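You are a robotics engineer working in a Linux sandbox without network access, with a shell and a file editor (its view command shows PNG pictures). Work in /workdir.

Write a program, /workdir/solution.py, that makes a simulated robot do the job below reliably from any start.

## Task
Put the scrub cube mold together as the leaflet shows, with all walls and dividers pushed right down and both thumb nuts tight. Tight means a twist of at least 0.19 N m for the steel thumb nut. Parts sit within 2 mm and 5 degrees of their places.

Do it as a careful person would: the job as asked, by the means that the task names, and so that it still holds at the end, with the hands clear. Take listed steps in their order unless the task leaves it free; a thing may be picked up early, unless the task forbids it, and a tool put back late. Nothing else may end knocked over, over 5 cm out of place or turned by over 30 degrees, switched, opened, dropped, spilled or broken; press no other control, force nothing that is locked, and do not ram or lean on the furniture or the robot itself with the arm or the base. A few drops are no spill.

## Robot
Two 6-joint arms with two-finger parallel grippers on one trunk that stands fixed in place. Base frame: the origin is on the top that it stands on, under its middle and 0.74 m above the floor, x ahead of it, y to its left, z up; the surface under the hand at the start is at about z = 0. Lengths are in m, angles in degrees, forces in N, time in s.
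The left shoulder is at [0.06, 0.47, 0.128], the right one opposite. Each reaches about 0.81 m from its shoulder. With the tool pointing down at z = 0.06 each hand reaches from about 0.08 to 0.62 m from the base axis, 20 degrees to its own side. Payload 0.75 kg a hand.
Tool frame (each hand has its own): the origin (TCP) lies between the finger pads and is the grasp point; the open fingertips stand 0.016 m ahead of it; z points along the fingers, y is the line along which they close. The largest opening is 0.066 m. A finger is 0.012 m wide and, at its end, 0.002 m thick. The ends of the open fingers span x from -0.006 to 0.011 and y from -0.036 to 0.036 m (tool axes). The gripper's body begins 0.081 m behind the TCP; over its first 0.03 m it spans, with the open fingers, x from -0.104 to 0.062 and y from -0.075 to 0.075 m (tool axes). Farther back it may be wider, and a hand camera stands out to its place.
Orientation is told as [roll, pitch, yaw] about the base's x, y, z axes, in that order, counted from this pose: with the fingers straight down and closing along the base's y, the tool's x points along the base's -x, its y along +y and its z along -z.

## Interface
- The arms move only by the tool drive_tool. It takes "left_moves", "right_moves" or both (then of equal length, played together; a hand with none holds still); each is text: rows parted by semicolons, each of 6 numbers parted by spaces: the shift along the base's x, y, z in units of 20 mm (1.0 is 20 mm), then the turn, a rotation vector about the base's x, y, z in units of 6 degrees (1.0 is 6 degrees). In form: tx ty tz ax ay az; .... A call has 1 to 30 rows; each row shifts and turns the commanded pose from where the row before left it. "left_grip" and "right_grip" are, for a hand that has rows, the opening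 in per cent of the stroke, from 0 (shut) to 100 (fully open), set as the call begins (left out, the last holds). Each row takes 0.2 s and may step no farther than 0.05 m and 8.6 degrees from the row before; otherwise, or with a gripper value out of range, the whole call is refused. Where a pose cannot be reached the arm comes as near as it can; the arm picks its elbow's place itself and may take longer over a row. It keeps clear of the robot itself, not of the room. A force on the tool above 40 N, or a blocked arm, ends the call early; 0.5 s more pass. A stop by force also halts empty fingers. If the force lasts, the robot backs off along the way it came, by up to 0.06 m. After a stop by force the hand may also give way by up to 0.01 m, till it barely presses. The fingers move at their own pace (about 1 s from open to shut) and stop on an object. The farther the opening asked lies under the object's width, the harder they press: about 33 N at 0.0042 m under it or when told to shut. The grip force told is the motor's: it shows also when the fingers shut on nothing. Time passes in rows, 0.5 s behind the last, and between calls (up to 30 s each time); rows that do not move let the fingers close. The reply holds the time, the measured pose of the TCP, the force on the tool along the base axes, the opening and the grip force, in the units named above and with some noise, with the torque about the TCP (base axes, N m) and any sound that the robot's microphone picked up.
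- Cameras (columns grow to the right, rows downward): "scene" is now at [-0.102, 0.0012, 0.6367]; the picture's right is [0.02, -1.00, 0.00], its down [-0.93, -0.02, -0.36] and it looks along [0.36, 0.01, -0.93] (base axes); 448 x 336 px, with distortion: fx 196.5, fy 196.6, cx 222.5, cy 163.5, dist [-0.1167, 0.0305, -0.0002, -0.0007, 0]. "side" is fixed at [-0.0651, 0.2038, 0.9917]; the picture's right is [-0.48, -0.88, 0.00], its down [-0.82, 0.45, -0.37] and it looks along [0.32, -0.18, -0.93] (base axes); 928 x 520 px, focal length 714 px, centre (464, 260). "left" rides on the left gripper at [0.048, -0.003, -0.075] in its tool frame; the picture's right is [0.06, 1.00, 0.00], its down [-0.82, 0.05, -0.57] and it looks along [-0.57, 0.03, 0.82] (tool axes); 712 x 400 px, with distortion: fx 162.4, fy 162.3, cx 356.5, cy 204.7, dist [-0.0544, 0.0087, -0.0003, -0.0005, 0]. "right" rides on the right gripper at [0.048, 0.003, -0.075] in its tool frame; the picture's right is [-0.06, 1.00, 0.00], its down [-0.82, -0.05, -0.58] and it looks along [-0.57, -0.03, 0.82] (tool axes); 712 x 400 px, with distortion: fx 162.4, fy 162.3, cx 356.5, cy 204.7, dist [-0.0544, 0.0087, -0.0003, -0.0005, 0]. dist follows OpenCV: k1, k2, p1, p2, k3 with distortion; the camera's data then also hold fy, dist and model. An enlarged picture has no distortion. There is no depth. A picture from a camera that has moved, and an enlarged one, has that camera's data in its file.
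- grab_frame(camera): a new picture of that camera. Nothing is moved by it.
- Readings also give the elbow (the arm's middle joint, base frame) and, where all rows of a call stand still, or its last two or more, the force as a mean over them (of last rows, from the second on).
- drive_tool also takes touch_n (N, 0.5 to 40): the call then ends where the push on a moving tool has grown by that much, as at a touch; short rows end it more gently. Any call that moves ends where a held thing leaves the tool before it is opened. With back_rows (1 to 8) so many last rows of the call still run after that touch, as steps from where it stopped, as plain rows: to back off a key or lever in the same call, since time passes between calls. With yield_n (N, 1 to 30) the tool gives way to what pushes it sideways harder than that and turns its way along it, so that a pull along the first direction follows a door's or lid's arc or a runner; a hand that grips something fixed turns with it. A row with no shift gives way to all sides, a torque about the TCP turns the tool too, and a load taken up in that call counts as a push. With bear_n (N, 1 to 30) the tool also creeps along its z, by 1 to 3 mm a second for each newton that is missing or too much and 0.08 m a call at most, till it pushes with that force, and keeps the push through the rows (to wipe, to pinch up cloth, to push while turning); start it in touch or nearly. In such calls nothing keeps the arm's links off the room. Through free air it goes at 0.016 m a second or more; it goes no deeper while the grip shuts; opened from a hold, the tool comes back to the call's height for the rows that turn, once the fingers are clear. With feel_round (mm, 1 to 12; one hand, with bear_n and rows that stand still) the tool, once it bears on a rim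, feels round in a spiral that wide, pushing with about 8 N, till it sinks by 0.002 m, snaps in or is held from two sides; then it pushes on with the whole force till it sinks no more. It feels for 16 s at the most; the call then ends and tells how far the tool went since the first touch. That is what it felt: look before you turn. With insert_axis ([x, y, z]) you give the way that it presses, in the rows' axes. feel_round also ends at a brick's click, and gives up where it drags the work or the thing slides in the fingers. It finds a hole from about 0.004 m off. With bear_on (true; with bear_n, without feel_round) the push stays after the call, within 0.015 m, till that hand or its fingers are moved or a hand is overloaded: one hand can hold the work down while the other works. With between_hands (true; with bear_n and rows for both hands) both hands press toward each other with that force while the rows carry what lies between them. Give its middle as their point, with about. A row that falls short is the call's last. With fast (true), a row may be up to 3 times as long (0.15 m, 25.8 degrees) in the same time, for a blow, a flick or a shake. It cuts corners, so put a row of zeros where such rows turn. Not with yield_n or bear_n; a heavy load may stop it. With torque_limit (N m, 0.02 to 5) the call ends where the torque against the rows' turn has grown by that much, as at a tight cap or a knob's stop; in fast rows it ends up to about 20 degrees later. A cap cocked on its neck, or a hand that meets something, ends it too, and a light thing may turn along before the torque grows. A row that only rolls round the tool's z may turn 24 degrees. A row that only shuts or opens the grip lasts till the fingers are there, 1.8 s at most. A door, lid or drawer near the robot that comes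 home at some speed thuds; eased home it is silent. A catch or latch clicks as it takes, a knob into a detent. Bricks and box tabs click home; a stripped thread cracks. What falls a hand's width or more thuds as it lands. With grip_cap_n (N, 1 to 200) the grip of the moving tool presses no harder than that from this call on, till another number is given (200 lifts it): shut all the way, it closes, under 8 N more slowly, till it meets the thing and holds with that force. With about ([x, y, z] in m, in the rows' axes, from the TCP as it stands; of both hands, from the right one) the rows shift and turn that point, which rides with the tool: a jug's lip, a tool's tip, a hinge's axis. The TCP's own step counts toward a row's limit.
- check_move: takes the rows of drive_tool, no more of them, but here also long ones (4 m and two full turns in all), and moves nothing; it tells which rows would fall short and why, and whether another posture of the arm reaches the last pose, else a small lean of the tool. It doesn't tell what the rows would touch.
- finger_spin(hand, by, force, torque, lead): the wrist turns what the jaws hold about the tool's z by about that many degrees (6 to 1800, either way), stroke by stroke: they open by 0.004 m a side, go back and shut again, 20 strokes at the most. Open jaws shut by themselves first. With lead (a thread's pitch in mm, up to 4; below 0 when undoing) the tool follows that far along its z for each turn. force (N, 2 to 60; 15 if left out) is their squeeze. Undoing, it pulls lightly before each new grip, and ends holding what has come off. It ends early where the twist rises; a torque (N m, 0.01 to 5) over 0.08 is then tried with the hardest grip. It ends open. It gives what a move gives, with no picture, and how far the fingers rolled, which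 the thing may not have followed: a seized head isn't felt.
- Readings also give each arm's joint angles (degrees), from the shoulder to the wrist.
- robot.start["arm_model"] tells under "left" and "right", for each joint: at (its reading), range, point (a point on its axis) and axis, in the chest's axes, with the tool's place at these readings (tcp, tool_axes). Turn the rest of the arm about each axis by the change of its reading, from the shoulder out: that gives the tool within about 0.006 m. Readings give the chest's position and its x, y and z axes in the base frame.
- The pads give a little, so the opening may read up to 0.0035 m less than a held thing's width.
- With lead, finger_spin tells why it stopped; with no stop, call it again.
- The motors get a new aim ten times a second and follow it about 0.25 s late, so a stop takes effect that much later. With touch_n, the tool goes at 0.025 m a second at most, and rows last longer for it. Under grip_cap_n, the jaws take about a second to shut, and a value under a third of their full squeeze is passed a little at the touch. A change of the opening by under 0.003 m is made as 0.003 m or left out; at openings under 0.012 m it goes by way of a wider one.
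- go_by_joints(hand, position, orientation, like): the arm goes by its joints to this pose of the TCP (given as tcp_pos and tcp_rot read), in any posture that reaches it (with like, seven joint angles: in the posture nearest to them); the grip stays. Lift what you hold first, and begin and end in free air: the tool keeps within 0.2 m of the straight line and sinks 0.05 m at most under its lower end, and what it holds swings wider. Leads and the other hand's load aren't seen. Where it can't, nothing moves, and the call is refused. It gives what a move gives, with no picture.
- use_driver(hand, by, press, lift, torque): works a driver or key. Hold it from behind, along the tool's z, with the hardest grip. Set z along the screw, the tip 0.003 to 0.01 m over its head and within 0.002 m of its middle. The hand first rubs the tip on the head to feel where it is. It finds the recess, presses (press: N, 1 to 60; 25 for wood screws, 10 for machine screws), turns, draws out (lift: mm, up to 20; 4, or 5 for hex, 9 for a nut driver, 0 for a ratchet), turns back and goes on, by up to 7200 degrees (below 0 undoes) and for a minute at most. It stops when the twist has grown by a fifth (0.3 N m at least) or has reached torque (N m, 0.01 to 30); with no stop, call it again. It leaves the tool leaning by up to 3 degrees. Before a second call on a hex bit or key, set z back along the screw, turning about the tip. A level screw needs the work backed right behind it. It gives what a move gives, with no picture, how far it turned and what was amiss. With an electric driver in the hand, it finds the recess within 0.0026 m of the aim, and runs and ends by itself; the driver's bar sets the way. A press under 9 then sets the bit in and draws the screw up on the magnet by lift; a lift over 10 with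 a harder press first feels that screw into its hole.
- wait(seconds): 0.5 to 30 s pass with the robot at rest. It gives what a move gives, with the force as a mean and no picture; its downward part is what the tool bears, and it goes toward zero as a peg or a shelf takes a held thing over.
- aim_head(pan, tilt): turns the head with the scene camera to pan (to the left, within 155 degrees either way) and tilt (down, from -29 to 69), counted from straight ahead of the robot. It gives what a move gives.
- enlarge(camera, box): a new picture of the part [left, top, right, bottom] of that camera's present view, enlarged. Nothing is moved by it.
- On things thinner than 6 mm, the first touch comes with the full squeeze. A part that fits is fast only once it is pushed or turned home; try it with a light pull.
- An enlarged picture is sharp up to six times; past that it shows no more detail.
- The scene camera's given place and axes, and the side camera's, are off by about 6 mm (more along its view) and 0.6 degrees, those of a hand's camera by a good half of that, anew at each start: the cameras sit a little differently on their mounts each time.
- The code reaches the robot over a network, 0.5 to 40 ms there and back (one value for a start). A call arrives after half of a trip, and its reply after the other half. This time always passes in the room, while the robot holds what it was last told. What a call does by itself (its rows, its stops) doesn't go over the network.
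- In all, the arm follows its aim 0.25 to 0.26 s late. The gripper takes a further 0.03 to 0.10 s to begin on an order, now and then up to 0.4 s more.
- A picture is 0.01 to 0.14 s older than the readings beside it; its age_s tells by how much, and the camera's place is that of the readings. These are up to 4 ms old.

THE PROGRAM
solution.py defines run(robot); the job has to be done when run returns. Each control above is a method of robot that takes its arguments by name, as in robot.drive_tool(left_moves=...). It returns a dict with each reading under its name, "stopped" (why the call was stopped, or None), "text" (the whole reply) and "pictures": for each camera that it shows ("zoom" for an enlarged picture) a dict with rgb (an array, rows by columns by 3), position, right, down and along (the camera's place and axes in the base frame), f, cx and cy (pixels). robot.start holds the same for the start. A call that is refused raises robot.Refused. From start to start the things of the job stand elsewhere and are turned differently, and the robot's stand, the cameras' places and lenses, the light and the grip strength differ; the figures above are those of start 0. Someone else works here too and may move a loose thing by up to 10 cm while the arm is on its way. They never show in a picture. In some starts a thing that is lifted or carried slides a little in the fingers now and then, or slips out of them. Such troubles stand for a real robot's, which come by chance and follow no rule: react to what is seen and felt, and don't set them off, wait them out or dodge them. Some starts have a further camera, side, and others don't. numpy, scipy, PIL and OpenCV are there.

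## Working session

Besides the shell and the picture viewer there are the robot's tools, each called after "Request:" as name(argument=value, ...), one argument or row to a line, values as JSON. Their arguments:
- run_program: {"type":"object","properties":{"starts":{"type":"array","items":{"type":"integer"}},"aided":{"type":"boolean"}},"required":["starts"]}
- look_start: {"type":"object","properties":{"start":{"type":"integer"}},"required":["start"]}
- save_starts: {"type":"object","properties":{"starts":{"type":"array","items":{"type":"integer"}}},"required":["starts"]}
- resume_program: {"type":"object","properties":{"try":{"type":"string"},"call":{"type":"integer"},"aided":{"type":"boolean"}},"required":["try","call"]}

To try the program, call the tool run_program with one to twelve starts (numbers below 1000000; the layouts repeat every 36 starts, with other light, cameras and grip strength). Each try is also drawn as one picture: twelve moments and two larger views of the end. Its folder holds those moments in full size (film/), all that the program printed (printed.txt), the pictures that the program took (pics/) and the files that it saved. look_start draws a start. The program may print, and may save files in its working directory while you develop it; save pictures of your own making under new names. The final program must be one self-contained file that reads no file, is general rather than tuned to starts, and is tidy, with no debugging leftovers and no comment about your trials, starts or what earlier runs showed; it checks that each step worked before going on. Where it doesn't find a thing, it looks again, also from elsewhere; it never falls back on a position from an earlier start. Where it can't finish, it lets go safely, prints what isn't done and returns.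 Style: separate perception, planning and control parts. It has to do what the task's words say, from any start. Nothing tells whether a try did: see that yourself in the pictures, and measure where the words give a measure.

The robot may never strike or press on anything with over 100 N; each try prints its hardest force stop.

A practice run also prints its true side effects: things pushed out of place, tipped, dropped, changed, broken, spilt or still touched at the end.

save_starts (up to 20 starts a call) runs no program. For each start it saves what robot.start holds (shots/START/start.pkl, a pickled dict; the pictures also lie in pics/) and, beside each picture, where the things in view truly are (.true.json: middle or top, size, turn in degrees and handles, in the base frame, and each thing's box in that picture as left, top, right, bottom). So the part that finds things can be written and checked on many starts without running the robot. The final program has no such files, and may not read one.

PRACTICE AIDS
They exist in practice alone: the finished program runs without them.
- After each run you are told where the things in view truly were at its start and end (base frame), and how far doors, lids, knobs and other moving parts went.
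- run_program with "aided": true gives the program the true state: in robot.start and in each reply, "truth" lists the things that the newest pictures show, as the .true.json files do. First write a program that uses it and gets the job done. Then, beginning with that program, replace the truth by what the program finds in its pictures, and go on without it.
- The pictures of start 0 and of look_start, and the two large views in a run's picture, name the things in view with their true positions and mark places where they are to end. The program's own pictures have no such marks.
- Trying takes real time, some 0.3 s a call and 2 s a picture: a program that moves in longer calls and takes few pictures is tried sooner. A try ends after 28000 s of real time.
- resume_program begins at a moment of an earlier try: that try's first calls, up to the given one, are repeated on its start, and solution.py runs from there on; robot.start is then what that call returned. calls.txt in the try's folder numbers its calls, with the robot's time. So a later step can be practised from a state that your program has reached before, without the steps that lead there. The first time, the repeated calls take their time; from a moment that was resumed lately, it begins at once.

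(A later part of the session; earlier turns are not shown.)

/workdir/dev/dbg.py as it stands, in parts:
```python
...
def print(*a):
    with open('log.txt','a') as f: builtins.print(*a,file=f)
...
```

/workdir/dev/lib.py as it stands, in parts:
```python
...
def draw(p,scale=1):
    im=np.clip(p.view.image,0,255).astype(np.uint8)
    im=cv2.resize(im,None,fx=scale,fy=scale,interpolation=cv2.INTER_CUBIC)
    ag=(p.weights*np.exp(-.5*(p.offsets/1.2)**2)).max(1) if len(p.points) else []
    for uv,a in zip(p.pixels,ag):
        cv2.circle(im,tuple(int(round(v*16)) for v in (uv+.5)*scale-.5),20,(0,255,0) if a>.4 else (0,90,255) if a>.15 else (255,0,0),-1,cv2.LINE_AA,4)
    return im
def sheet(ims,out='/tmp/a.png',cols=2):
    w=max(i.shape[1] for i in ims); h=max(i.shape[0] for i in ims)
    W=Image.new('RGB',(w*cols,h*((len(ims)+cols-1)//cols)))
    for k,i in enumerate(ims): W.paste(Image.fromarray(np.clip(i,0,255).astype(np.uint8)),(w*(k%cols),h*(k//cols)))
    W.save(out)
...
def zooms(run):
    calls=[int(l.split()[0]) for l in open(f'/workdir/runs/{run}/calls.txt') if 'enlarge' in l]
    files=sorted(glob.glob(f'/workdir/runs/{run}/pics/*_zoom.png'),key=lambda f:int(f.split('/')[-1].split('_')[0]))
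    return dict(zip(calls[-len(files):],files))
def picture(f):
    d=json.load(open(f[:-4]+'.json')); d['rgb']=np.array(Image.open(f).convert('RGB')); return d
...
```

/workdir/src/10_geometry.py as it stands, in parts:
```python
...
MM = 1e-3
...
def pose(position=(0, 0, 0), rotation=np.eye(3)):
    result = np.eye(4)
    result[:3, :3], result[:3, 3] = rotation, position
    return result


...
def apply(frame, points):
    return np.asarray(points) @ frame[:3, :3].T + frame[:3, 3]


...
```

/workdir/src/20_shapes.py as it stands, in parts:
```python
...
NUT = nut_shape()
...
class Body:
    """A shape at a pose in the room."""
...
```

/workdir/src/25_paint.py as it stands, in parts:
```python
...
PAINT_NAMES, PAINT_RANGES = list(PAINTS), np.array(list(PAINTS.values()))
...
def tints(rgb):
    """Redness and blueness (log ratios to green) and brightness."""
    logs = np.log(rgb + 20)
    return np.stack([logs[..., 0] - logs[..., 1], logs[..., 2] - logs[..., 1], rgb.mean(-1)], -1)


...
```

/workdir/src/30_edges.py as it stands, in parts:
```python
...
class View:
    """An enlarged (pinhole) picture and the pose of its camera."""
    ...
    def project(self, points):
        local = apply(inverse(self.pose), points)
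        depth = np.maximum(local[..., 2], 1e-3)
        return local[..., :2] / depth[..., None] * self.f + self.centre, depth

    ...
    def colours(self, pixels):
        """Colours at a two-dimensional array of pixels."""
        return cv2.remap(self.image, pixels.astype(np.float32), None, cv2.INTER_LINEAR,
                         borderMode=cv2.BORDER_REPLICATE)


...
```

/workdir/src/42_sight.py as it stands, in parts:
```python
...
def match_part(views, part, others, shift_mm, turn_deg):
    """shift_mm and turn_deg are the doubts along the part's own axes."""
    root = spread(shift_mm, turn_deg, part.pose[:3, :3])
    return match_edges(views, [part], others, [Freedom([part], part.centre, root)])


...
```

Request:
run_program(
  starts=[111,112,115,116,117,118,119,126,131,141,142,143],
)

```text
start 111: the program ran to its end; ended at 562 s after 731 calls; force stops 0; side effects: none; picture: runs/043_start111/film.png
truly, at the start (base frame, m): long mold wall middle [0.382, 0.307, 0.029], turned -90.0 degrees; short mold wall middle [0.257, 0.307, 0.027], turned -90.0 degrees; long divider middle [0.341, -0.15, 0.031], turned -90.0 degrees; long mold wall middle [0.32, 0.307, 0.029], turned -90.0 degrees; short mold wall middle [0.175, 0.355, 0.027], turned 165.0 degrees; long divider middle [0.386, -0.15, 0.031], turned -90.0 degrees; short divider middle [0.208, -0.15, 0.031], turned -90.0 degrees; short divider middle [0.253, -0.15, 0.031], turned -90.0 degrees; short divider middle [0.296, -0.15, 0.031], turned -90.0 degrees; steel thumb nut middle [0.371, 0.084, 0.017], turned -108.0 degrees; steel thumb nut middle [0.388, 0.134, 0.017], turned -121.0 degrees; mold leaflet middle [0.526, 0.092, 0.133], turned -91.0 degrees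; mold base middle [0.257, 0.075, 0.043], turned -90.0 degrees; mold parts board middle [0.287, 0.075, 0.011], turned -90.0 degrees
truly, at the end (base frame, m): long mold wall middle [0.193, 0.078, 0.045], turned 92.0 degrees; short mold wall middle [0.253, 0.154, 0.047], turned 2.0 degrees; long divider middle [0.341, -0.15, 0.031], turned -90.0 degrees; long mold wall middle [0.318, 0.082, 0.045], turned -88.0 degrees; short mold wall middle [0.258, 0.005, 0.047], turned -178.0 degrees; long divider middle [0.386, -0.15, 0.031], turned -90.0 degrees; short divider middle [0.208, -0.15, 0.031], turned -90.0 degrees; short divider middle [0.253, -0.15, 0.031], turned -90.0 degrees; short divider middle [0.296, -0.15, 0.031], turned -90.0 degrees; steel thumb nut middle [0.371, 0.084, 0.017], turned -108.0 degrees; steel thumb nut middle [0.322, 0.064, 0.073], turned 110.0 degrees
Looking afresh: the thumb nut is not where it was.
Looking afresh: the thumb nut is not where it was.
Looking afresh: the thumb nut is not where it was.
Looking afresh: the thumb nut is not where it was.
Looking afresh: the thumb nut is not where it was.
Looking afresh: the thumb nut is not where it was.
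Looking afresh: the thumb nut is not where it was.
Looking afresh: the thumb nut is not where it was.
Stopped, as a thumb nut could not be put in. Not done: 1 x thumb nut, 2 x long divider, 3 x short divider.

start 112: the program ran to its end; ended at 721 s after 790 calls; force stops 0; side effects: none; picture: runs/043_start112/film.png
truly, at the start (base frame, m): long mold wall middle [0.382, 0.307, 0.029], turned -90.0 degrees; short mold wall middle [0.257, 0.307, 0.027], turned -90.0 degrees; long divider middle [0.341, -0.15, 0.031], turned -90.0 degrees; long mold wall middle [0.32, 0.307, 0.029], turned -90.0 degrees; short mold wall middle [0.165, 0.299, 0.027], turned 101.0 degrees; long divider middle [0.386, -0.15, 0.031], turned -90.0 degrees; short divider middle [0.208, -0.15, 0.031], turned -90.0 degrees; short divider middle [0.253, -0.15, 0.031], turned -90.0 degrees; short divider middle [0.296, -0.15, 0.031], turned -90.0 degrees; steel thumb nut middle [0.384, 0.04, 0.017], turned 0.0 degrees; steel thumb nut middle [0.384, 0.11, 0.017], turned 0.0 degrees; mold leaflet middle [0.52, 0.075, 0.133], turned -90.0 degrees; mold base middle [0.257, 0.075, 0.043], turned -90.0 degrees; mold parts board middle [0.287, 0.075, 0.011], turned -90.0 degrees
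truly, at the end (base frame, m): long mold wall middle [0.191, 0.08, 0.045], turned 88.0 degrees; short mold wall middle [0.257, 0.152, 0.047], turned -2.0 degrees; long divider middle [0.238, 0.078, 0.051], turned -92.0 degrees; long mold wall middle [0.318, 0.075, 0.045], turned -92.0 degrees; short mold wall middle [0.253, 0.003, 0.047], turned 178.0 degrees; long divider middle [0.273, 0.077, 0.051], turned -92.0 degrees; short divider middle [0.257, 0.112, 0.051], turned -2.0 degrees; short divider middle [0.255, 0.077, 0.051], turned -2.0 degrees; short divider middle [0.254, 0.042, 0.051], turned -2.0 degrees; steel thumb nut middle [0.189, 0.097, 0.073], turned 48.0 degrees; steel thumb nut middle [0.32, 0.058, 0.073], turned -29.0 degrees
The mold is put together: walls and dividers are right down and both nuts are tight.

start 115: the program ran to its end; ended at 816 s after 878 calls; force stops 0; side effects: none; picture: runs/043_start115/film.png
truly, at the start (base frame, m): long mold wall middle [0.432, 0.307, 0.029], turned -90.0 degrees; short mold wall middle [0.285, 0.286, 0.027], turned 77.0 degrees; long divider middle [0.391, -0.15, 0.031], turned -90.0 degrees; long mold wall middle [0.37, 0.307, 0.029], turned -90.0 degrees; short mold wall middle [0.18, 0.305, 0.024], turned 18.0 degrees; long divider middle [0.436, -0.15, 0.031], turned -90.0 degrees; short divider middle [0.258, -0.15, 0.031], turned -90.0 degrees; short divider middle [0.303, -0.15, 0.031], turned -90.0 degrees; short divider middle [0.346, -0.15, 0.031], turned -90.0 degrees; steel thumb nut middle [0.434, 0.04, 0.017], turned 0.0 degrees; steel thumb nut middle [0.434, 0.11, 0.017], turned 0.0 degrees; mold base middle [0.307, 0.075, 0.043], turned -90.0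 degrees; mold parts board middle [0.337, 0.075, 0.011], turned -90.0 degrees; mold leaflet middle [0.57, 0.075, 0.133], turned -90.0 degrees
truly, at the end (base frame, m): long mold wall middle [0.366, 0.081, 0.045], turned -89.0 degrees; short mold wall middle [0.302, 0.154, 0.047], turned 1.0 degrees; long divider middle [0.286, 0.08, 0.051], turned -89.0 degrees; long mold wall middle [0.24, 0.079, 0.045], turned 90.0 degrees; short mold wall middle [0.304, 0.005, 0.047], turned -179.0 degrees; long divider middle [0.32, 0.08, 0.051], turned -89.0 degrees; short divider middle [0.303, 0.115, 0.051], turned 1.0 degrees; short divider middle [0.303, 0.08, 0.051], turned 1.0 degrees; short divider middle [0.304, 0.045, 0.051], turned -179.0 degrees; steel thumb nut middle [0.37, 0.064, 0.073], turned -104.0 degrees; steel thumb nut middle [0.237, 0.097, 0.073], turned 60.0 degrees
Looking afresh: stopped in row 4 (left hand): the held thing left the tool; the commanded pose is now the measured one.
The mold is put together: walls and dividers are right down and both nuts are tight.

start 116: the program ran to its end; ended at 713 s after 761 calls; force stops 0; side effects: none; picture: runs/043_start116/film.png
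truly, at the start (base frame, m): long mold wall middle [0.382, 0.307, 0.029], turned -90.0 degrees; short mold wall middle [0.257, 0.307, 0.027], turned -90.0 degrees; long divider middle [0.341, -0.15, 0.031], turned -90.0 degrees; long mold wall middle [0.32, 0.307, 0.029], turned -90.0 degrees; short mold wall middle [0.176, 0.348, 0.027], turned 45.0 degrees; long divider middle [0.386, -0.15, 0.031], turned -90.0 degrees; short divider middle [0.208, -0.15, 0.031], turned -90.0 degrees; short divider middle [0.253, -0.15, 0.031], turned -90.0 degrees; short divider middle [0.296, -0.15, 0.031], turned -90.0 degrees; steel thumb nut middle [0.384, 0.04, 0.017], turned 0.0 degrees; steel thumb nut middle [0.386, 0.154, 0.017], turned -140.0 degrees; mold base middle [0.257, 0.075, 0.043], turned -90.0 degrees; mold parts board middle [0.287, 0.075, 0.011], turned -90.0 degrees; mold leaflet middle [0.527, 0.078, 0.133], turned -90.0 degrees
truly, at the end (base frame, m): long mold wall middle [0.191, 0.081, 0.045], turned 89.0 degrees; short mold wall middle [0.256, 0.155, 0.047], turned -1.0 degrees; long divider middle [0.237, 0.08, 0.051], turned 89.0 degrees; long mold wall middle [0.317, 0.079, 0.045], turned -91.0 degrees; short mold wall middle [0.253, 0.005, 0.047], turned 179.0 degrees; long divider middle [0.272, 0.079, 0.051], turned -91.0 degrees; short divider middle [0.255, 0.114, 0.051], turned -1.0 degrees; short divider middle [0.255, 0.08, 0.051], turned -1.0 degrees; short divider middle [0.254, 0.044, 0.051], turned -1.0 degrees; steel thumb nut middle [0.188, 0.098, 0.073], turned 18.0 degrees; steel thumb nut middle [0.32, 0.061, 0.073], turned 147.0 degrees
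The mold is put together: walls and dividers are right down and both nuts are tight.

start 117: the program ran to its end; ended at 725 s after 841 calls; force stops 0; side effects: none; picture: runs/043_start117/film.png
truly, at the start (base frame, m): long mold wall middle [0.382, 0.307, 0.029], turned -90.0 degrees; short mold wall middle [0.257, 0.307, 0.027], turned -90.0 degrees; long divider middle [0.341, -0.15, 0.031], turned -90.0 degrees; long mold wall middle [0.32, 0.307, 0.029], turned -90.0 degrees; short mold wall middle [0.169, 0.344, 0.027], turned -126.0 degrees; long divider middle [0.386, -0.15, 0.031], turned -90.0 degrees; short divider middle [0.208, -0.15, 0.031], turned -90.0 degrees; short divider middle [0.253, -0.15, 0.031], turned -90.0 degrees; short divider middle [0.296, -0.15, 0.031], turned -90.0 degrees; steel thumb nut middle [0.384, 0.04, 0.017], turned 0.0 degrees; steel thumb nut middle [0.384, 0.11, 0.017], turned 0.0 degrees; mold leaflet middle [0.526, 0.063, 0.133], turned -92.0 degrees; mold base middle [0.257, 0.075, 0.043], turned -90.0 degrees; mold parts board middle [0.287, 0.075, 0.011], turned -90.0 degrees
truly, at the end (base frame, m): long mold wall middle [0.191, 0.08, 0.045], turned 88.0 degrees; short mold wall middle [0.256, 0.153, 0.047], turned -1.0 degrees; long divider middle [0.271, 0.078, 0.051], turned 89.0 degrees; long mold wall middle [0.317, 0.077, 0.045], turned -91.0 degrees; short mold wall middle [0.252, 0.004, 0.047], turned 179.0 degrees; long divider middle [0.236, 0.079, 0.051], turned -91.0 degrees; short divider middle [0.255, 0.114, 0.051], turned -1.0 degrees; short divider middle [0.254, 0.079, 0.051], turned -1.0 degrees; short divider middle [0.253, 0.044, 0.051], turned 179.0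 degrees; steel thumb nut middle [0.32, 0.059, 0.073], turned -59.0 degrees; steel thumb nut middle [0.188, 0.098, 0.073], turned 179.0 degrees
The mold is put together: walls and dividers are right down and both nuts are tight.

start 118: the program ran to its end; ended at 759 s after 799 calls; force stops 0; side effects: none; picture: runs/043_start118/film.png
truly, at the start (base frame, m): long mold wall middle [0.432, 0.357, 0.029], turned -90.0 degrees; short mold wall middle [0.307, 0.357, 0.027], turned -90.0 degrees; long divider middle [0.391, -0.1, 0.031], turned -90.0 degrees; long mold wall middle [0.37, 0.357, 0.029], turned -90.0 degrees; short mold wall middle [0.209, 0.401, 0.027], turned -132.0 degrees; long divider middle [0.436, -0.1, 0.031], turned -90.0 degrees; short divider middle [0.258, -0.1, 0.031], turned -90.0 degrees; short divider middle [0.303, -0.1, 0.031], turned -90.0 degrees; short divider middle [0.346, -0.1, 0.031], turned -90.0 degrees; steel thumb nut middle [0.419, 0.074, 0.017], turned -65.0 degrees; steel thumb nut middle [0.44, 0.204, 0.017], turned -38.0 degrees; mold base middle [0.307, 0.125, 0.043], turned -90.0 degrees; mold parts board middle [0.337, 0.125, 0.011], turned -90.0 degrees; mold leaflet middle [0.57, 0.125, 0.133], turned -90.0 degrees
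truly, at the end (base frame, m): long mold wall middle [0.24, 0.13, 0.045], turned 89.0 degrees; short mold wall middle [0.302, 0.055, 0.047], turned 179.0 degrees; long divider middle [0.321, 0.129, 0.051], turned -91.0 degrees; long mold wall middle [0.366, 0.129, 0.045], turned -91.0 degrees; short mold wall middle [0.304, 0.204, 0.047], turned -1.0 degrees; long divider middle [0.286, 0.13, 0.051], turned -91.0 degrees; short divider middle [0.303, 0.095, 0.051], turned -1.0 degrees; short divider middle [0.303, 0.13, 0.051], turned -1.0 degrees; short divider middle [0.304, 0.164, 0.051], turned -1.0 degrees; steel thumb nut middle [0.238, 0.147, 0.073], turned -45.0 degrees; steel thumb nut middle [0.369, 0.111, 0.073], turned -123.0 degrees
Looking afresh: the long wall is not where it was.
The mold is put together: walls and dividers are right down and both nuts are tight.

start 119: the program ran to its end; ended at 706 s after 746 calls; force stops 0; side effects: none; picture: runs/043_start119/film.png
truly, at the start (base frame, m): long mold wall middle [0.382, 0.307, 0.029], turned -90.0 degrees; short mold wall middle [0.257, 0.307, 0.027], turned -90.0 degrees; long divider middle [0.341, -0.15, 0.031], turned -90.0 degrees; long mold wall middle [0.32, 0.307, 0.029], turned -90.0 degrees; short mold wall middle [0.079, 0.243, 0.018], turned -104.0 degrees; long divider middle [0.386, -0.15, 0.031], turned -90.0 degrees; short divider middle [0.208, -0.15, 0.031], turned -90.0 degrees; short divider middle [0.253, -0.15, 0.031], turned -90.0 degrees; short divider middle [0.296, -0.15, 0.031], turned -90.0 degrees; steel thumb nut middle [0.384, 0.04, 0.017], turned 0.0 degrees; steel thumb nut middle [0.39, 0.163, 0.017], turned 25.0 degrees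; mold base middle [0.257, 0.075, 0.043], turned -90.0 degrees; mold parts board middle [0.287, 0.075, 0.011], turned -90.0 degrees; mold leaflet middle [0.523, 0.076, 0.133], turned -90.0 degrees
truly, at the end (base frame, m): long mold wall middle [0.192, 0.079, 0.045], turned 90.0 degrees; short mold wall middle [0.255, 0.005, 0.047], turned -180.0 degrees; long divider middle [0.272, 0.079, 0.051], turned 90.0 degrees; long mold wall middle [0.318, 0.08, 0.045], turned -90.0 degrees; short mold wall middle [0.255, 0.154, 0.047], turned 0.0 degrees; long divider middle [0.237, 0.079, 0.051], turned -90.0 degrees; short divider middle [0.255, 0.115, 0.051], turned 0.0 degrees; short divider middle [0.255, 0.079, 0.051], turned 0.0 degrees; short divider middle [0.255, 0.045, 0.051], turned 0.0 degrees; steel thumb nut middle [0.189, 0.097, 0.073], turned -135.0 degrees; steel thumb nut middle [0.321, 0.062, 0.073], turned 179.0 degrees
The mold is put together: walls and dividers are right down and both nuts are tight.

start 126: the program ran to its end; ended at 756 s after 828 calls; force stops 0; side effects: none; picture: runs/043_start126/film.png
truly, at the start (base frame, m): long mold wall middle [0.382, 0.307, 0.029], turned -90.0 degrees; short mold wall middle [0.25, 0.257, 0.027], turned -105.0 degrees; long divider middle [0.341, -0.15, 0.031], turned -90.0 degrees; long mold wall middle [0.32, 0.307, 0.029], turned -90.0 degrees; short mold wall middle [0.116, 0.265, 0.023], turned -37.0 degrees; long divider middle [0.386, -0.15, 0.031], turned -90.0 degrees; short divider middle [0.208, -0.15, 0.031], turned -90.0 degrees; short divider middle [0.253, -0.15, 0.031], turned -90.0 degrees; short divider middle [0.296, -0.15, 0.031], turned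 -90.0 degrees; steel thumb nut middle [0.37, 0.045, 0.017], turned 3.0 degrees; steel thumb nut middle [0.384, 0.11, 0.017], turned 0.0 degrees; mold leaflet middle [0.527, 0.078, 0.133], turned -89.0 degrees; mold base middle [0.257, 0.075, 0.043], turned -90.0 degrees; mold parts board middle [0.287, 0.075, 0.011], turned -90.0 degrees
truly, at the end (base frame, m): long mold wall middle [0.194, 0.075, 0.045], turned 89.0 degrees; short mold wall middle [0.257, -0.001, 0.047], turned 180.0 degrees; long divider middle [0.275, 0.074, 0.051], turned 90.0 degrees; long mold wall middle [0.32, 0.074, 0.045], turned -90.0 degrees; short mold wall middle [0.258, 0.149, 0.047], turned 0.0 degrees; long divider middle [0.24, 0.074, 0.051], turned -90.0 degrees; short divider middle [0.257, 0.074, 0.051], turned 0.0 degrees; short divider middle [0.257, 0.109, 0.051], turned 0.0 degrees; short divider middle [0.257, 0.039, 0.051], turned 0.0 degrees; steel thumb nut middle [0.323, 0.057, 0.073], turned -100.0 degrees; steel thumb nut middle [0.191, 0.093, 0.073], turned -90.0 degrees
Looking afresh: the thumb nut is not where it was.
The mold is put together: walls and dividers are right down and both nuts are tight.

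start 131: the program ran to its end; ended at 804 s after 861 calls; force stops 0; side effects: none; picture: runs/043_start131/film.png
truly, at the start (base frame, m): long mold wall middle [0.382, 0.307, 0.029], turned -90.0 degrees; short mold wall middle [0.278, 0.283, 0.027], turned -81.0 degrees; long divider middle [0.341, -0.15, 0.031], turned -90.0 degrees; long mold wall middle [0.32, 0.307, 0.029], turned -90.0 degrees; short mold wall middle [0.12, 0.328, 0.011], turned -122.0 degrees; long divider middle [0.386, -0.15, 0.031], turned -90.0 degrees; short divider middle [0.208, -0.15, 0.031], turned -90.0 degrees; short divider middle [0.253, -0.15, 0.031], turned -90.0 degrees; short divider middle [0.296, -0.15, 0.031], turned -90.0 degrees; steel thumb nut middle [0.384, 0.04, 0.017], turned 0.0 degrees; steel thumb nut middle [0.394, 0.155, 0.017], turned 72.0 degrees; mold leaflet middle [0.52, 0.075, 0.133], turned -90.0 degrees; mold base middle [0.257, 0.075, 0.043], turned -90.0 degrees; mold parts board middle [0.287, 0.075, 0.011], turned -90.0 degrees
truly, at the end (base frame, m): long mold wall middle [0.194, 0.075, 0.045], turned 91.0 degrees; short mold wall middle [0.255, 0.152, 0.047], turned 2.0 degrees; long divider middle [0.274, 0.078, 0.051], turned 92.0 degrees; long mold wall middle [0.32, 0.079, 0.045], turned -88.0 degrees; short mold wall middle [0.259, 0.003, 0.047], turned -178.0 degrees; long divider middle [0.239, 0.077, 0.051], turned -88.0 degrees; short divider middle [0.256, 0.112, 0.051], turned 2.0 degrees; short divider middle [0.258, 0.042, 0.051], turned 2.0 degrees; short divider middle [0.257, 0.077, 0.051], turned -178.0 degrees; steel thumb nut middle [0.19, 0.093, 0.073], turned 21.0 degrees; steel thumb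 nut middle [0.323, 0.061, 0.073], turned 90.0 degrees
Looking afresh: stopped in row 3 (left hand): the held thing left the tool; the commanded pose is now the measured one.
The mold is put together: walls and dividers are right down and both nuts are tight.

start 141: the program ran to its end; ended at 744 s after 817 calls; force stops 0; side effects: none; picture: runs/043_start141/film.png
truly, at the start (base frame, m): long mold wall middle [0.432, 0.307, 0.029], turned -90.0 degrees; short mold wall middle [0.307, 0.307, 0.027], turned -90.0 degrees; long divider middle [0.391, -0.15, 0.031], turned -90.0 degrees; long mold wall middle [0.37, 0.307, 0.029], turned -90.0 degrees; short mold wall middle [0.183, 0.377, 0.006], turned 90.0 degrees; long divider middle [0.436, -0.15, 0.031], turned -90.0 degrees; short divider middle [0.258, -0.15, 0.031], turned -90.0 degrees; short divider middle [0.303, -0.15, 0.031], turned -90.0 degrees; short divider middle [0.346, -0.15, 0.031], turned -90.0 degrees; steel thumb nut middle [0.425, 0.043, 0.017], turned 88.0 degrees; steel thumb nut middle [0.434, 0.11, 0.017], turned 0.0 degrees; mold base middle [0.307, 0.075, 0.043], turned -90.0 degrees; mold parts board middle [0.337, 0.075, 0.011], turned -90.0 degrees; mold leaflet middle [0.57, 0.075, 0.133], turned -90.0 degrees
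truly, at the end (base frame, m): long mold wall middle [0.244, 0.075, 0.045], turned 90.0 degrees; short mold wall middle [0.306, 0.15, 0.047], turned 1.0 degrees; long divider middle [0.29, 0.075, 0.051], turned -89.0 degrees; long mold wall middle [0.37, 0.076, 0.045], turned -89.0 degrees; short mold wall middle [0.308, 0.001, 0.047], turned -179.0 degrees; long divider middle [0.325, 0.076, 0.051], turned -89.0 degrees; short divider middle [0.307, 0.11, 0.051], turned 1.0 degrees; short divider middle [0.307, 0.075, 0.051], turned 1.0 degrees; short divider middle [0.308, 0.04, 0.051], turned -179.0 degrees; steel thumb nut middle [0.373, 0.058, 0.073], turned 1.0 degrees; steel thumb nut middle [0.241, 0.093, 0.073], turned -70.0 degrees
The mold is put together: walls and dividers are right down and both nuts are tight.

start 142: the program ran to its end; ended at 736 s after 771 calls; force stops 0; side effects: none; picture: runs/043_start142/film.png
truly, at the start (base frame, m): long mold wall middle [0.382, 0.307, 0.029], turned -90.0 degrees; short mold wall middle [0.257, 0.307, 0.027], turned -90.0 degrees; long divider middle [0.341, -0.15, 0.031], turned -90.0 degrees; long mold wall middle [0.32, 0.307, 0.029], turned -90.0 degrees; short mold wall middle [0.119, 0.283, 0.006], turned -73.0 degrees; long divider middle [0.386, -0.15, 0.031], turned -90.0 degrees; short divider middle [0.208, -0.15, 0.031], turned -90.0 degrees; short divider middle [0.253, -0.15, 0.031], turned -90.0 degrees; short divider middle [0.296, -0.15, 0.031], turned -90.0 degrees; steel thumb nut middle [0.391, 0.065, 0.017], turned -153.0 degrees; steel thumb nut middle [0.384, 0.11, 0.017], turned 0.0 degrees; mold leaflet middle [0.524, 0.075, 0.133], turned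 -89.0 degrees; mold base middle [0.257, 0.075, 0.043], turned -90.0 degrees; mold parts board middle [0.287, 0.075, 0.011], turned -90.0 degrees
truly, at the end (base frame, m): long mold wall middle [0.192, 0.079, 0.045], turned 91.0 degrees; short mold wall middle [0.253, 0.155, 0.047], turned 1.0 degrees; long divider middle [0.273, 0.081, 0.051], turned 91.0 degrees; long mold wall middle [0.318, 0.082, 0.045], turned -89.0 degrees; short mold wall middle [0.257, 0.006, 0.047], turned -179.0 degrees; long divider middle [0.238, 0.08, 0.051], turned -89.0 degrees; short divider middle [0.254, 0.116, 0.051], turned 1.0 degrees; short divider middle [0.255, 0.08, 0.051], turned 1.0 degrees; short divider middle [0.256, 0.046, 0.051], turned 1.0 degrees; steel thumb nut middle [0.189, 0.096, 0.073], turned -136.0 degrees; steel thumb nut middle [0.321, 0.064, 0.073], turned -57.0 degrees
The mold is put together: walls and dividers are right down and both nuts are tight.

start 143: the program ran to its end; ended at 740 s after 792 calls; force stops 0; side effects: none; picture: runs/043_start143/film.png
truly, at the start (base frame, m): long mold wall middle [0.382, 0.307, 0.029], turned -90.0 degrees; short mold wall middle [0.257, 0.254, 0.027], turned 88.0 degrees; long divider middle [0.341, -0.15, 0.031], turned -90.0 degrees; long mold wall middle [0.32, 0.307, 0.029], turned -90.0 degrees; short mold wall middle [0.14, 0.325, 0.026], turned 179.0 degrees; long divider middle [0.386, -0.15, 0.031], turned -90.0 degrees; short divider middle [0.208, -0.15, 0.031], turned -90.0 degrees; short divider middle [0.253, -0.15, 0.031], turned -90.0 degrees; short divider middle [0.296, -0.15, 0.031], turned -90.0 degrees; steel thumb nut middle [0.384, 0.04,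 0.017], turned 0.0 degrees; steel thumb nut middle [0.384, 0.11, 0.017], turned 0.0 degrees; mold leaflet middle [0.522, 0.052, 0.133], turned -90.0 degrees; mold base middle [0.257, 0.075, 0.043], turned -90.0 degrees; mold parts board middle [0.287, 0.075, 0.011], turned -90.0 degrees
truly, at the end (base frame, m): long mold wall middle [0.193, 0.077, 0.045], turned 89.0 degrees; short mold wall middle [0.256, 0.001, 0.047], turned 179.0 degrees; long divider middle [0.274, 0.075, 0.051], turned 89.0 degrees; long mold wall middle [0.32, 0.075, 0.045], turned -91.0 degrees; short mold wall middle [0.258, 0.15, 0.047], turned -1.0 degrees; long divider middle [0.239, 0.076, 0.051], turned -91.0 degrees; short divider middle [0.257, 0.111, 0.051], turned -1.0 degrees; short divider middle [0.257, 0.075, 0.051], turned -1.0 degrees; short divider middle [0.256, 0.041, 0.051], turned -1.0 degrees; steel thumb nut middle [0.322, 0.058, 0.073], turned -99.0 degrees; steel thumb nut middle [0.191, 0.094, 0.073], turned -163.0 degrees
The mold is put together: walls and dividers are right down and both nuts are tight.
```

```bash
cd /workdir; cat dev/sh.py; grep -n -E "go_by_joints|aim_head" runs/043_start111/calls.txt | tail -32 | cut -c1-200
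```

```text
# sh.py run:mNNN | run:cNNN ... -> /tmp/a.png
exec(open('/workdir/dev/lib.py').read())
ims=[]
for a in sys.argv[1:]:
    if ':' in a: run,a=a.split(':'); run=run.replace('_','_start')
    f=glob.glob('/workdir/runs/%s/m%03d_*'%(run,int(a[1:])))[0] if a[0]=='m' else (lambda z:z[max(c for c in z if c<=int(a[1:]))])(zooms(run))
    ims.append(np.array(Image.open(f).convert('RGB')))
sheet(ims)
42:42 22.2 s go_by_joints
45:45 24.5 s go_by_joints
48:48 29.0 s go_by_joints
51:51 31.9 s go_by_joints
53:53 35.0 s go_by_joints
56:56 37.3 s go_by_joints
59:59 40.1 s go_by_joints
62:62 42.5 s go_by_joints
65:65 47.0 s go_by_joints
68:68 49.6 s go_by_joints
70:70 53.4 s go_by_joints
121:121 89.7 s go_by_joints
165:165 126.6 s go_by_joints
222:222 167.6 s go_by_joints
276:276 209.2 s go_by_joints
286:286 219.0 s go_by_joints
332:332 243.4 s go_by_joints
430:430 367.9 s go_by_joints
450:450 382.7 s go_by_joints
460:460 392.2 s go_by_joints
491:491 409.4 s go_by_joints
501:501 420.6 s go_by_joints
532:532 436.6 s go_by_joints
542:542 446.3 s go_by_joints
573:573 463.4 s go_by_joints
583:583 472.6 s go_by_joints
614:614 488.5 s go_by_joints
619:619 493.9 s go_by_joints
650:650 511.6 s go_by_joints
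660:660 522.6 s go_by_joints
691:691 538.8 s go_by_joints
701:701 548.2 s go_by_joints
```

View /workdir/runs/043_start111/film.png

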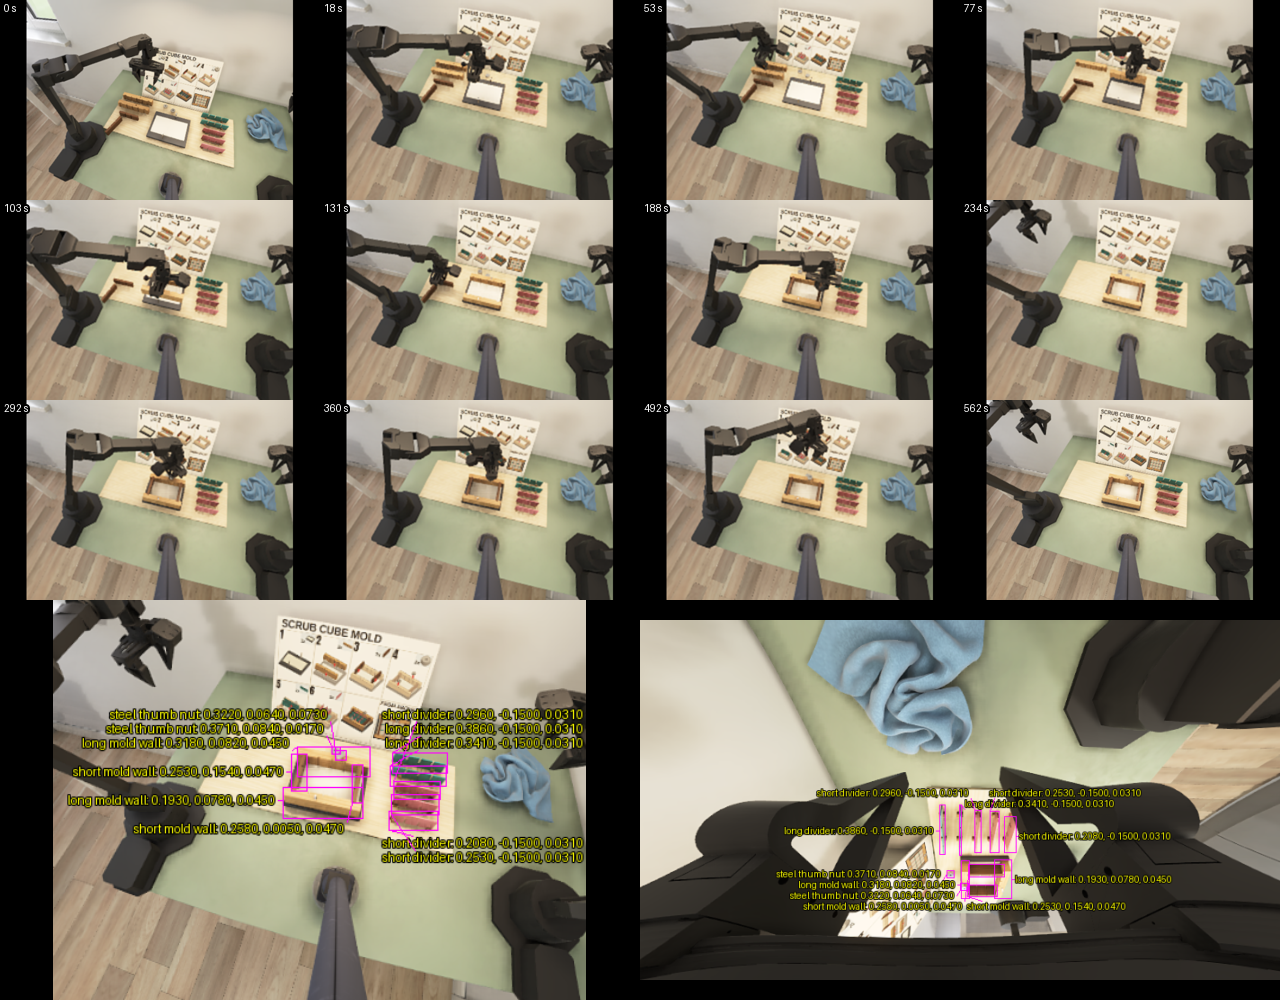

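```bash
cd /workdir; sed -n '274,292p;428,465p' runs/043_start111/calls.txt | awk '{printf "%s:%s ",$1,$4}'; python3 dev/sh.py 043_111:c278 c280 c282 c432 c434 c436
```

```text
274:enlarge 275:enlarge 276:go_by_joints 277:drive_tool 278:enlarge 279:drive_tool 280:enlarge 281:drive_tool 282:enlarge 283:drive_tool 284:drive_tool 285:drive_tool 286:go_by_joints 287:drive_tool 288:enlarge 289:enlarge 290:enlarge 291:enlarge 292:enlarge 428:drive_tool 429:drive_tool 430:go_by_joints 431:drive_tool 432:drive_tool 433:enlarge 434:drive_tool 435:drive_tool 436:drive_tool 437:drive_tool 438:drive_tool 439:drive_tool 440:drive_tool 441:drive_tool 442:drive_tool 443:enlarge 444:drive_tool 445:drive_tool 446:drive_tool 447:enlarge 448:enlarge 449:enlarge 450:go_by_joints 451:drive_tool 452:enlarge 453:drive_tool 454:enlarge 455:drive_tool 456:enlarge 457:drive_tool 458:drive_tool 459:drive_tool 460:go_by_joints 461:drive_tool 462:enlarge 463:enlarge 464:enlarge 465:enlarge 
```

View /tmp/a.png

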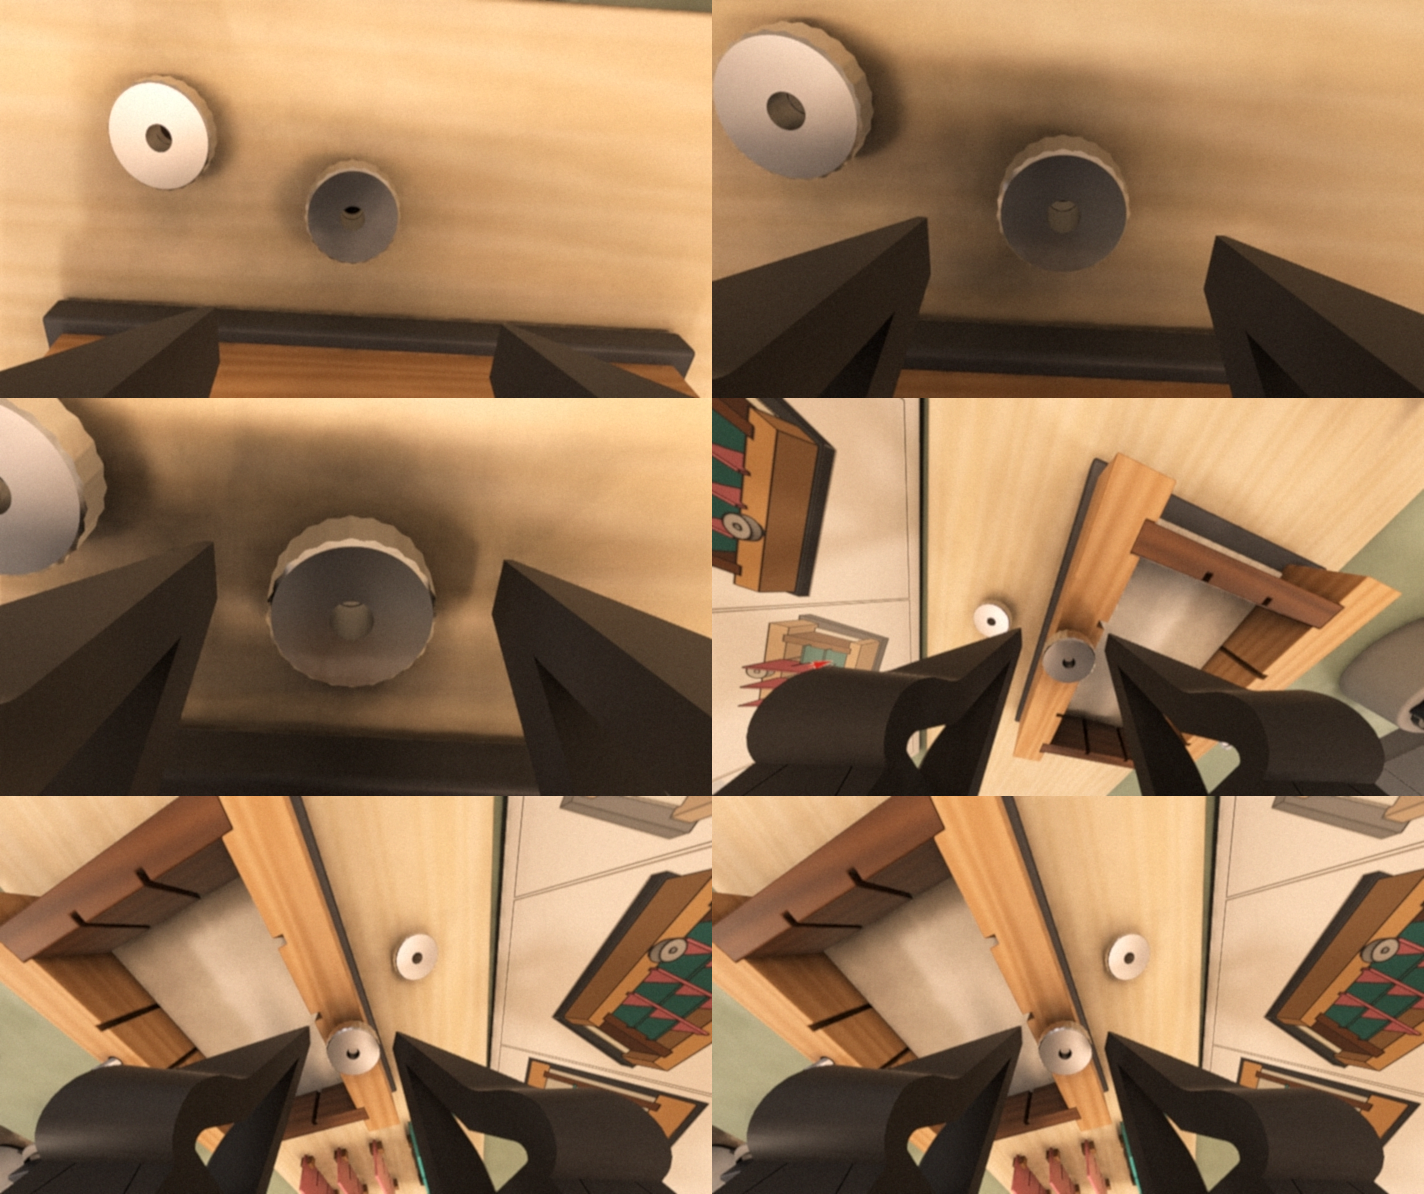

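```bash
cd /workdir; cat > dev/t_nut3.py <<'E'
exec(open('/workdir/dev/lib.py').read())
run='043_start111'; z=zooms(run); ims=[]
for c in [278,280,282,452,454,456,493,495,497,616]:
    if c not in z: continue
    v=View(picture(z[c]))
    ray=v.pose[:3,:3]@np.r_[(v.size/2-v.centre)/v.f,1]; best=None
    for h in (.012,.02,.028):
        p=v.pose[:3,3]+ray*(h-v.pose[2,3])/ray[2]
        b=Body(NUT,pose(p)); m=match_part([v],b,[],4,[3,3,0])
        if best is None or m.support>best.support: best=m
    p=best.probes[0]; ag=np.minimum(best.agreement/.35,1)
    print(c,'%.2f'%best.support,{PAINT_NAMES[k]:'%d:%.2f'%((p.paints==k).sum(),ag[p.paints==k].mean()) for k in set(p.paints)}, tints(v.colours(v.project(apply(best.found.pose,np.array([(8,0,8),(-8,0,8),(0,8,8)])*MM))[0][None])[0]).round(2).tolist())
    ims.append(draw(p))
sheet(ims[:6])
E
python3 dev/t_nut3.py
```

```text
278 0.87 {'hole': '12:0.79', 'steel': '32:0.89', 'knurl': '3:1.00'} [[0.14000000059604645, -0.11999999731779099, 58.09000015258789], [0.1599999964237213, -0.14000000059604645, 88.93000030517578], [0.12999999523162842, -0.11999999731779099, 65.27999877929688]]
280 0.79 {'hole': '12:0.63', 'steel': '32:0.85', 'knurl': '1:1.00'} [[0.10999999940395355, -0.10999999940395355, 49.40999984741211], [0.17000000178813934, -0.17000000178813934, 60.90999984741211], [0.14000000059604645, -0.10000000149011612, 50.15999984741211]]
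282 0.66 {'hole': '12:0.33', 'steel': '32:0.79'} [[0.12999999523162842, -0.11999999731779099, 55.81999969482422], [0.20999999344348907, -0.20000000298023224, 81.7300033569336], [0.17000000178813934, -0.14000000059604645, 64.31999969482422]]
452 0.80 {'hole': '12:1.00', 'steel': '32:0.73'} [[0.18000000715255737, -0.1599999964237213, 140.60000610351562], [0.18000000715255737, -0.1599999964237213, 121.58999633789062], [0.17000000178813934, -0.14000000059604645, 95.3499984741211]]
454 0.78 {'hole': '12:0.40', 'steel': '32:0.93'} [[0.11999999731779099, -0.07999999821186066, 58.72999954223633], [0.1599999964237213, -0.15000000596046448, 70.73999786376953], [0.10999999940395355, -0.10000000149011612, 53.90999984741211]]
456 0.66 {'hole': '12:0.30', 'steel': '32:0.79'} [[0.12999999523162842, -0.10000000149011612, 72.69000244140625], [0.23000000417232513, -0.2199999988079071, 60.54999923706055], [0.1599999964237213, -0.15000000596046448, 56.90999984741211]]
493 0.97 {'hole': '12:1.00', 'steel': '32:1.00', 'knurl': '3:0.58'} [[0.12999999523162842, -0.14000000059604645, 218.0399932861328], [0.05999999865889549, -0.09000000357627869, 236.9199981689453], [0.05000000074505806, -0.07999999821186066, 238.4600067138672]]
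495 0.80 {'hole': '12:1.00', 'steel': '32:0.73', 'knurl': '8:0.82'} [[0.1899999976158142, -0.1599999964237213, 145.74000549316406], [0.17000000178813934, -0.1599999964237213, 185.74000549316406], [0.17000000178813934, -0.1599999964237213, 184.60000610351562]]
497 0.65 {'hole': '12:0.52', 'steel': '32:0.64', 'knurl': '6:0.93'} [[0.1599999964237213, -0.1599999964237213, 124.11000061035156], [0.20000000298023224, -0.18000000715255737, 58.869998931884766], [0.1899999976158142, -0.17000000178813934, 144.75]]
616 0.59 {'hole': '12:1.00', 'steel': '32:0.43', 'knurl': '1:1.00'} [[0.1899999976158142, -0.1599999964237213, 137.5399932861328], [0.1599999964237213, -0.15000000596046448, 107.73999786376953], [0.1899999976158142, -0.15000000596046448, 131.1199951171875]]
```

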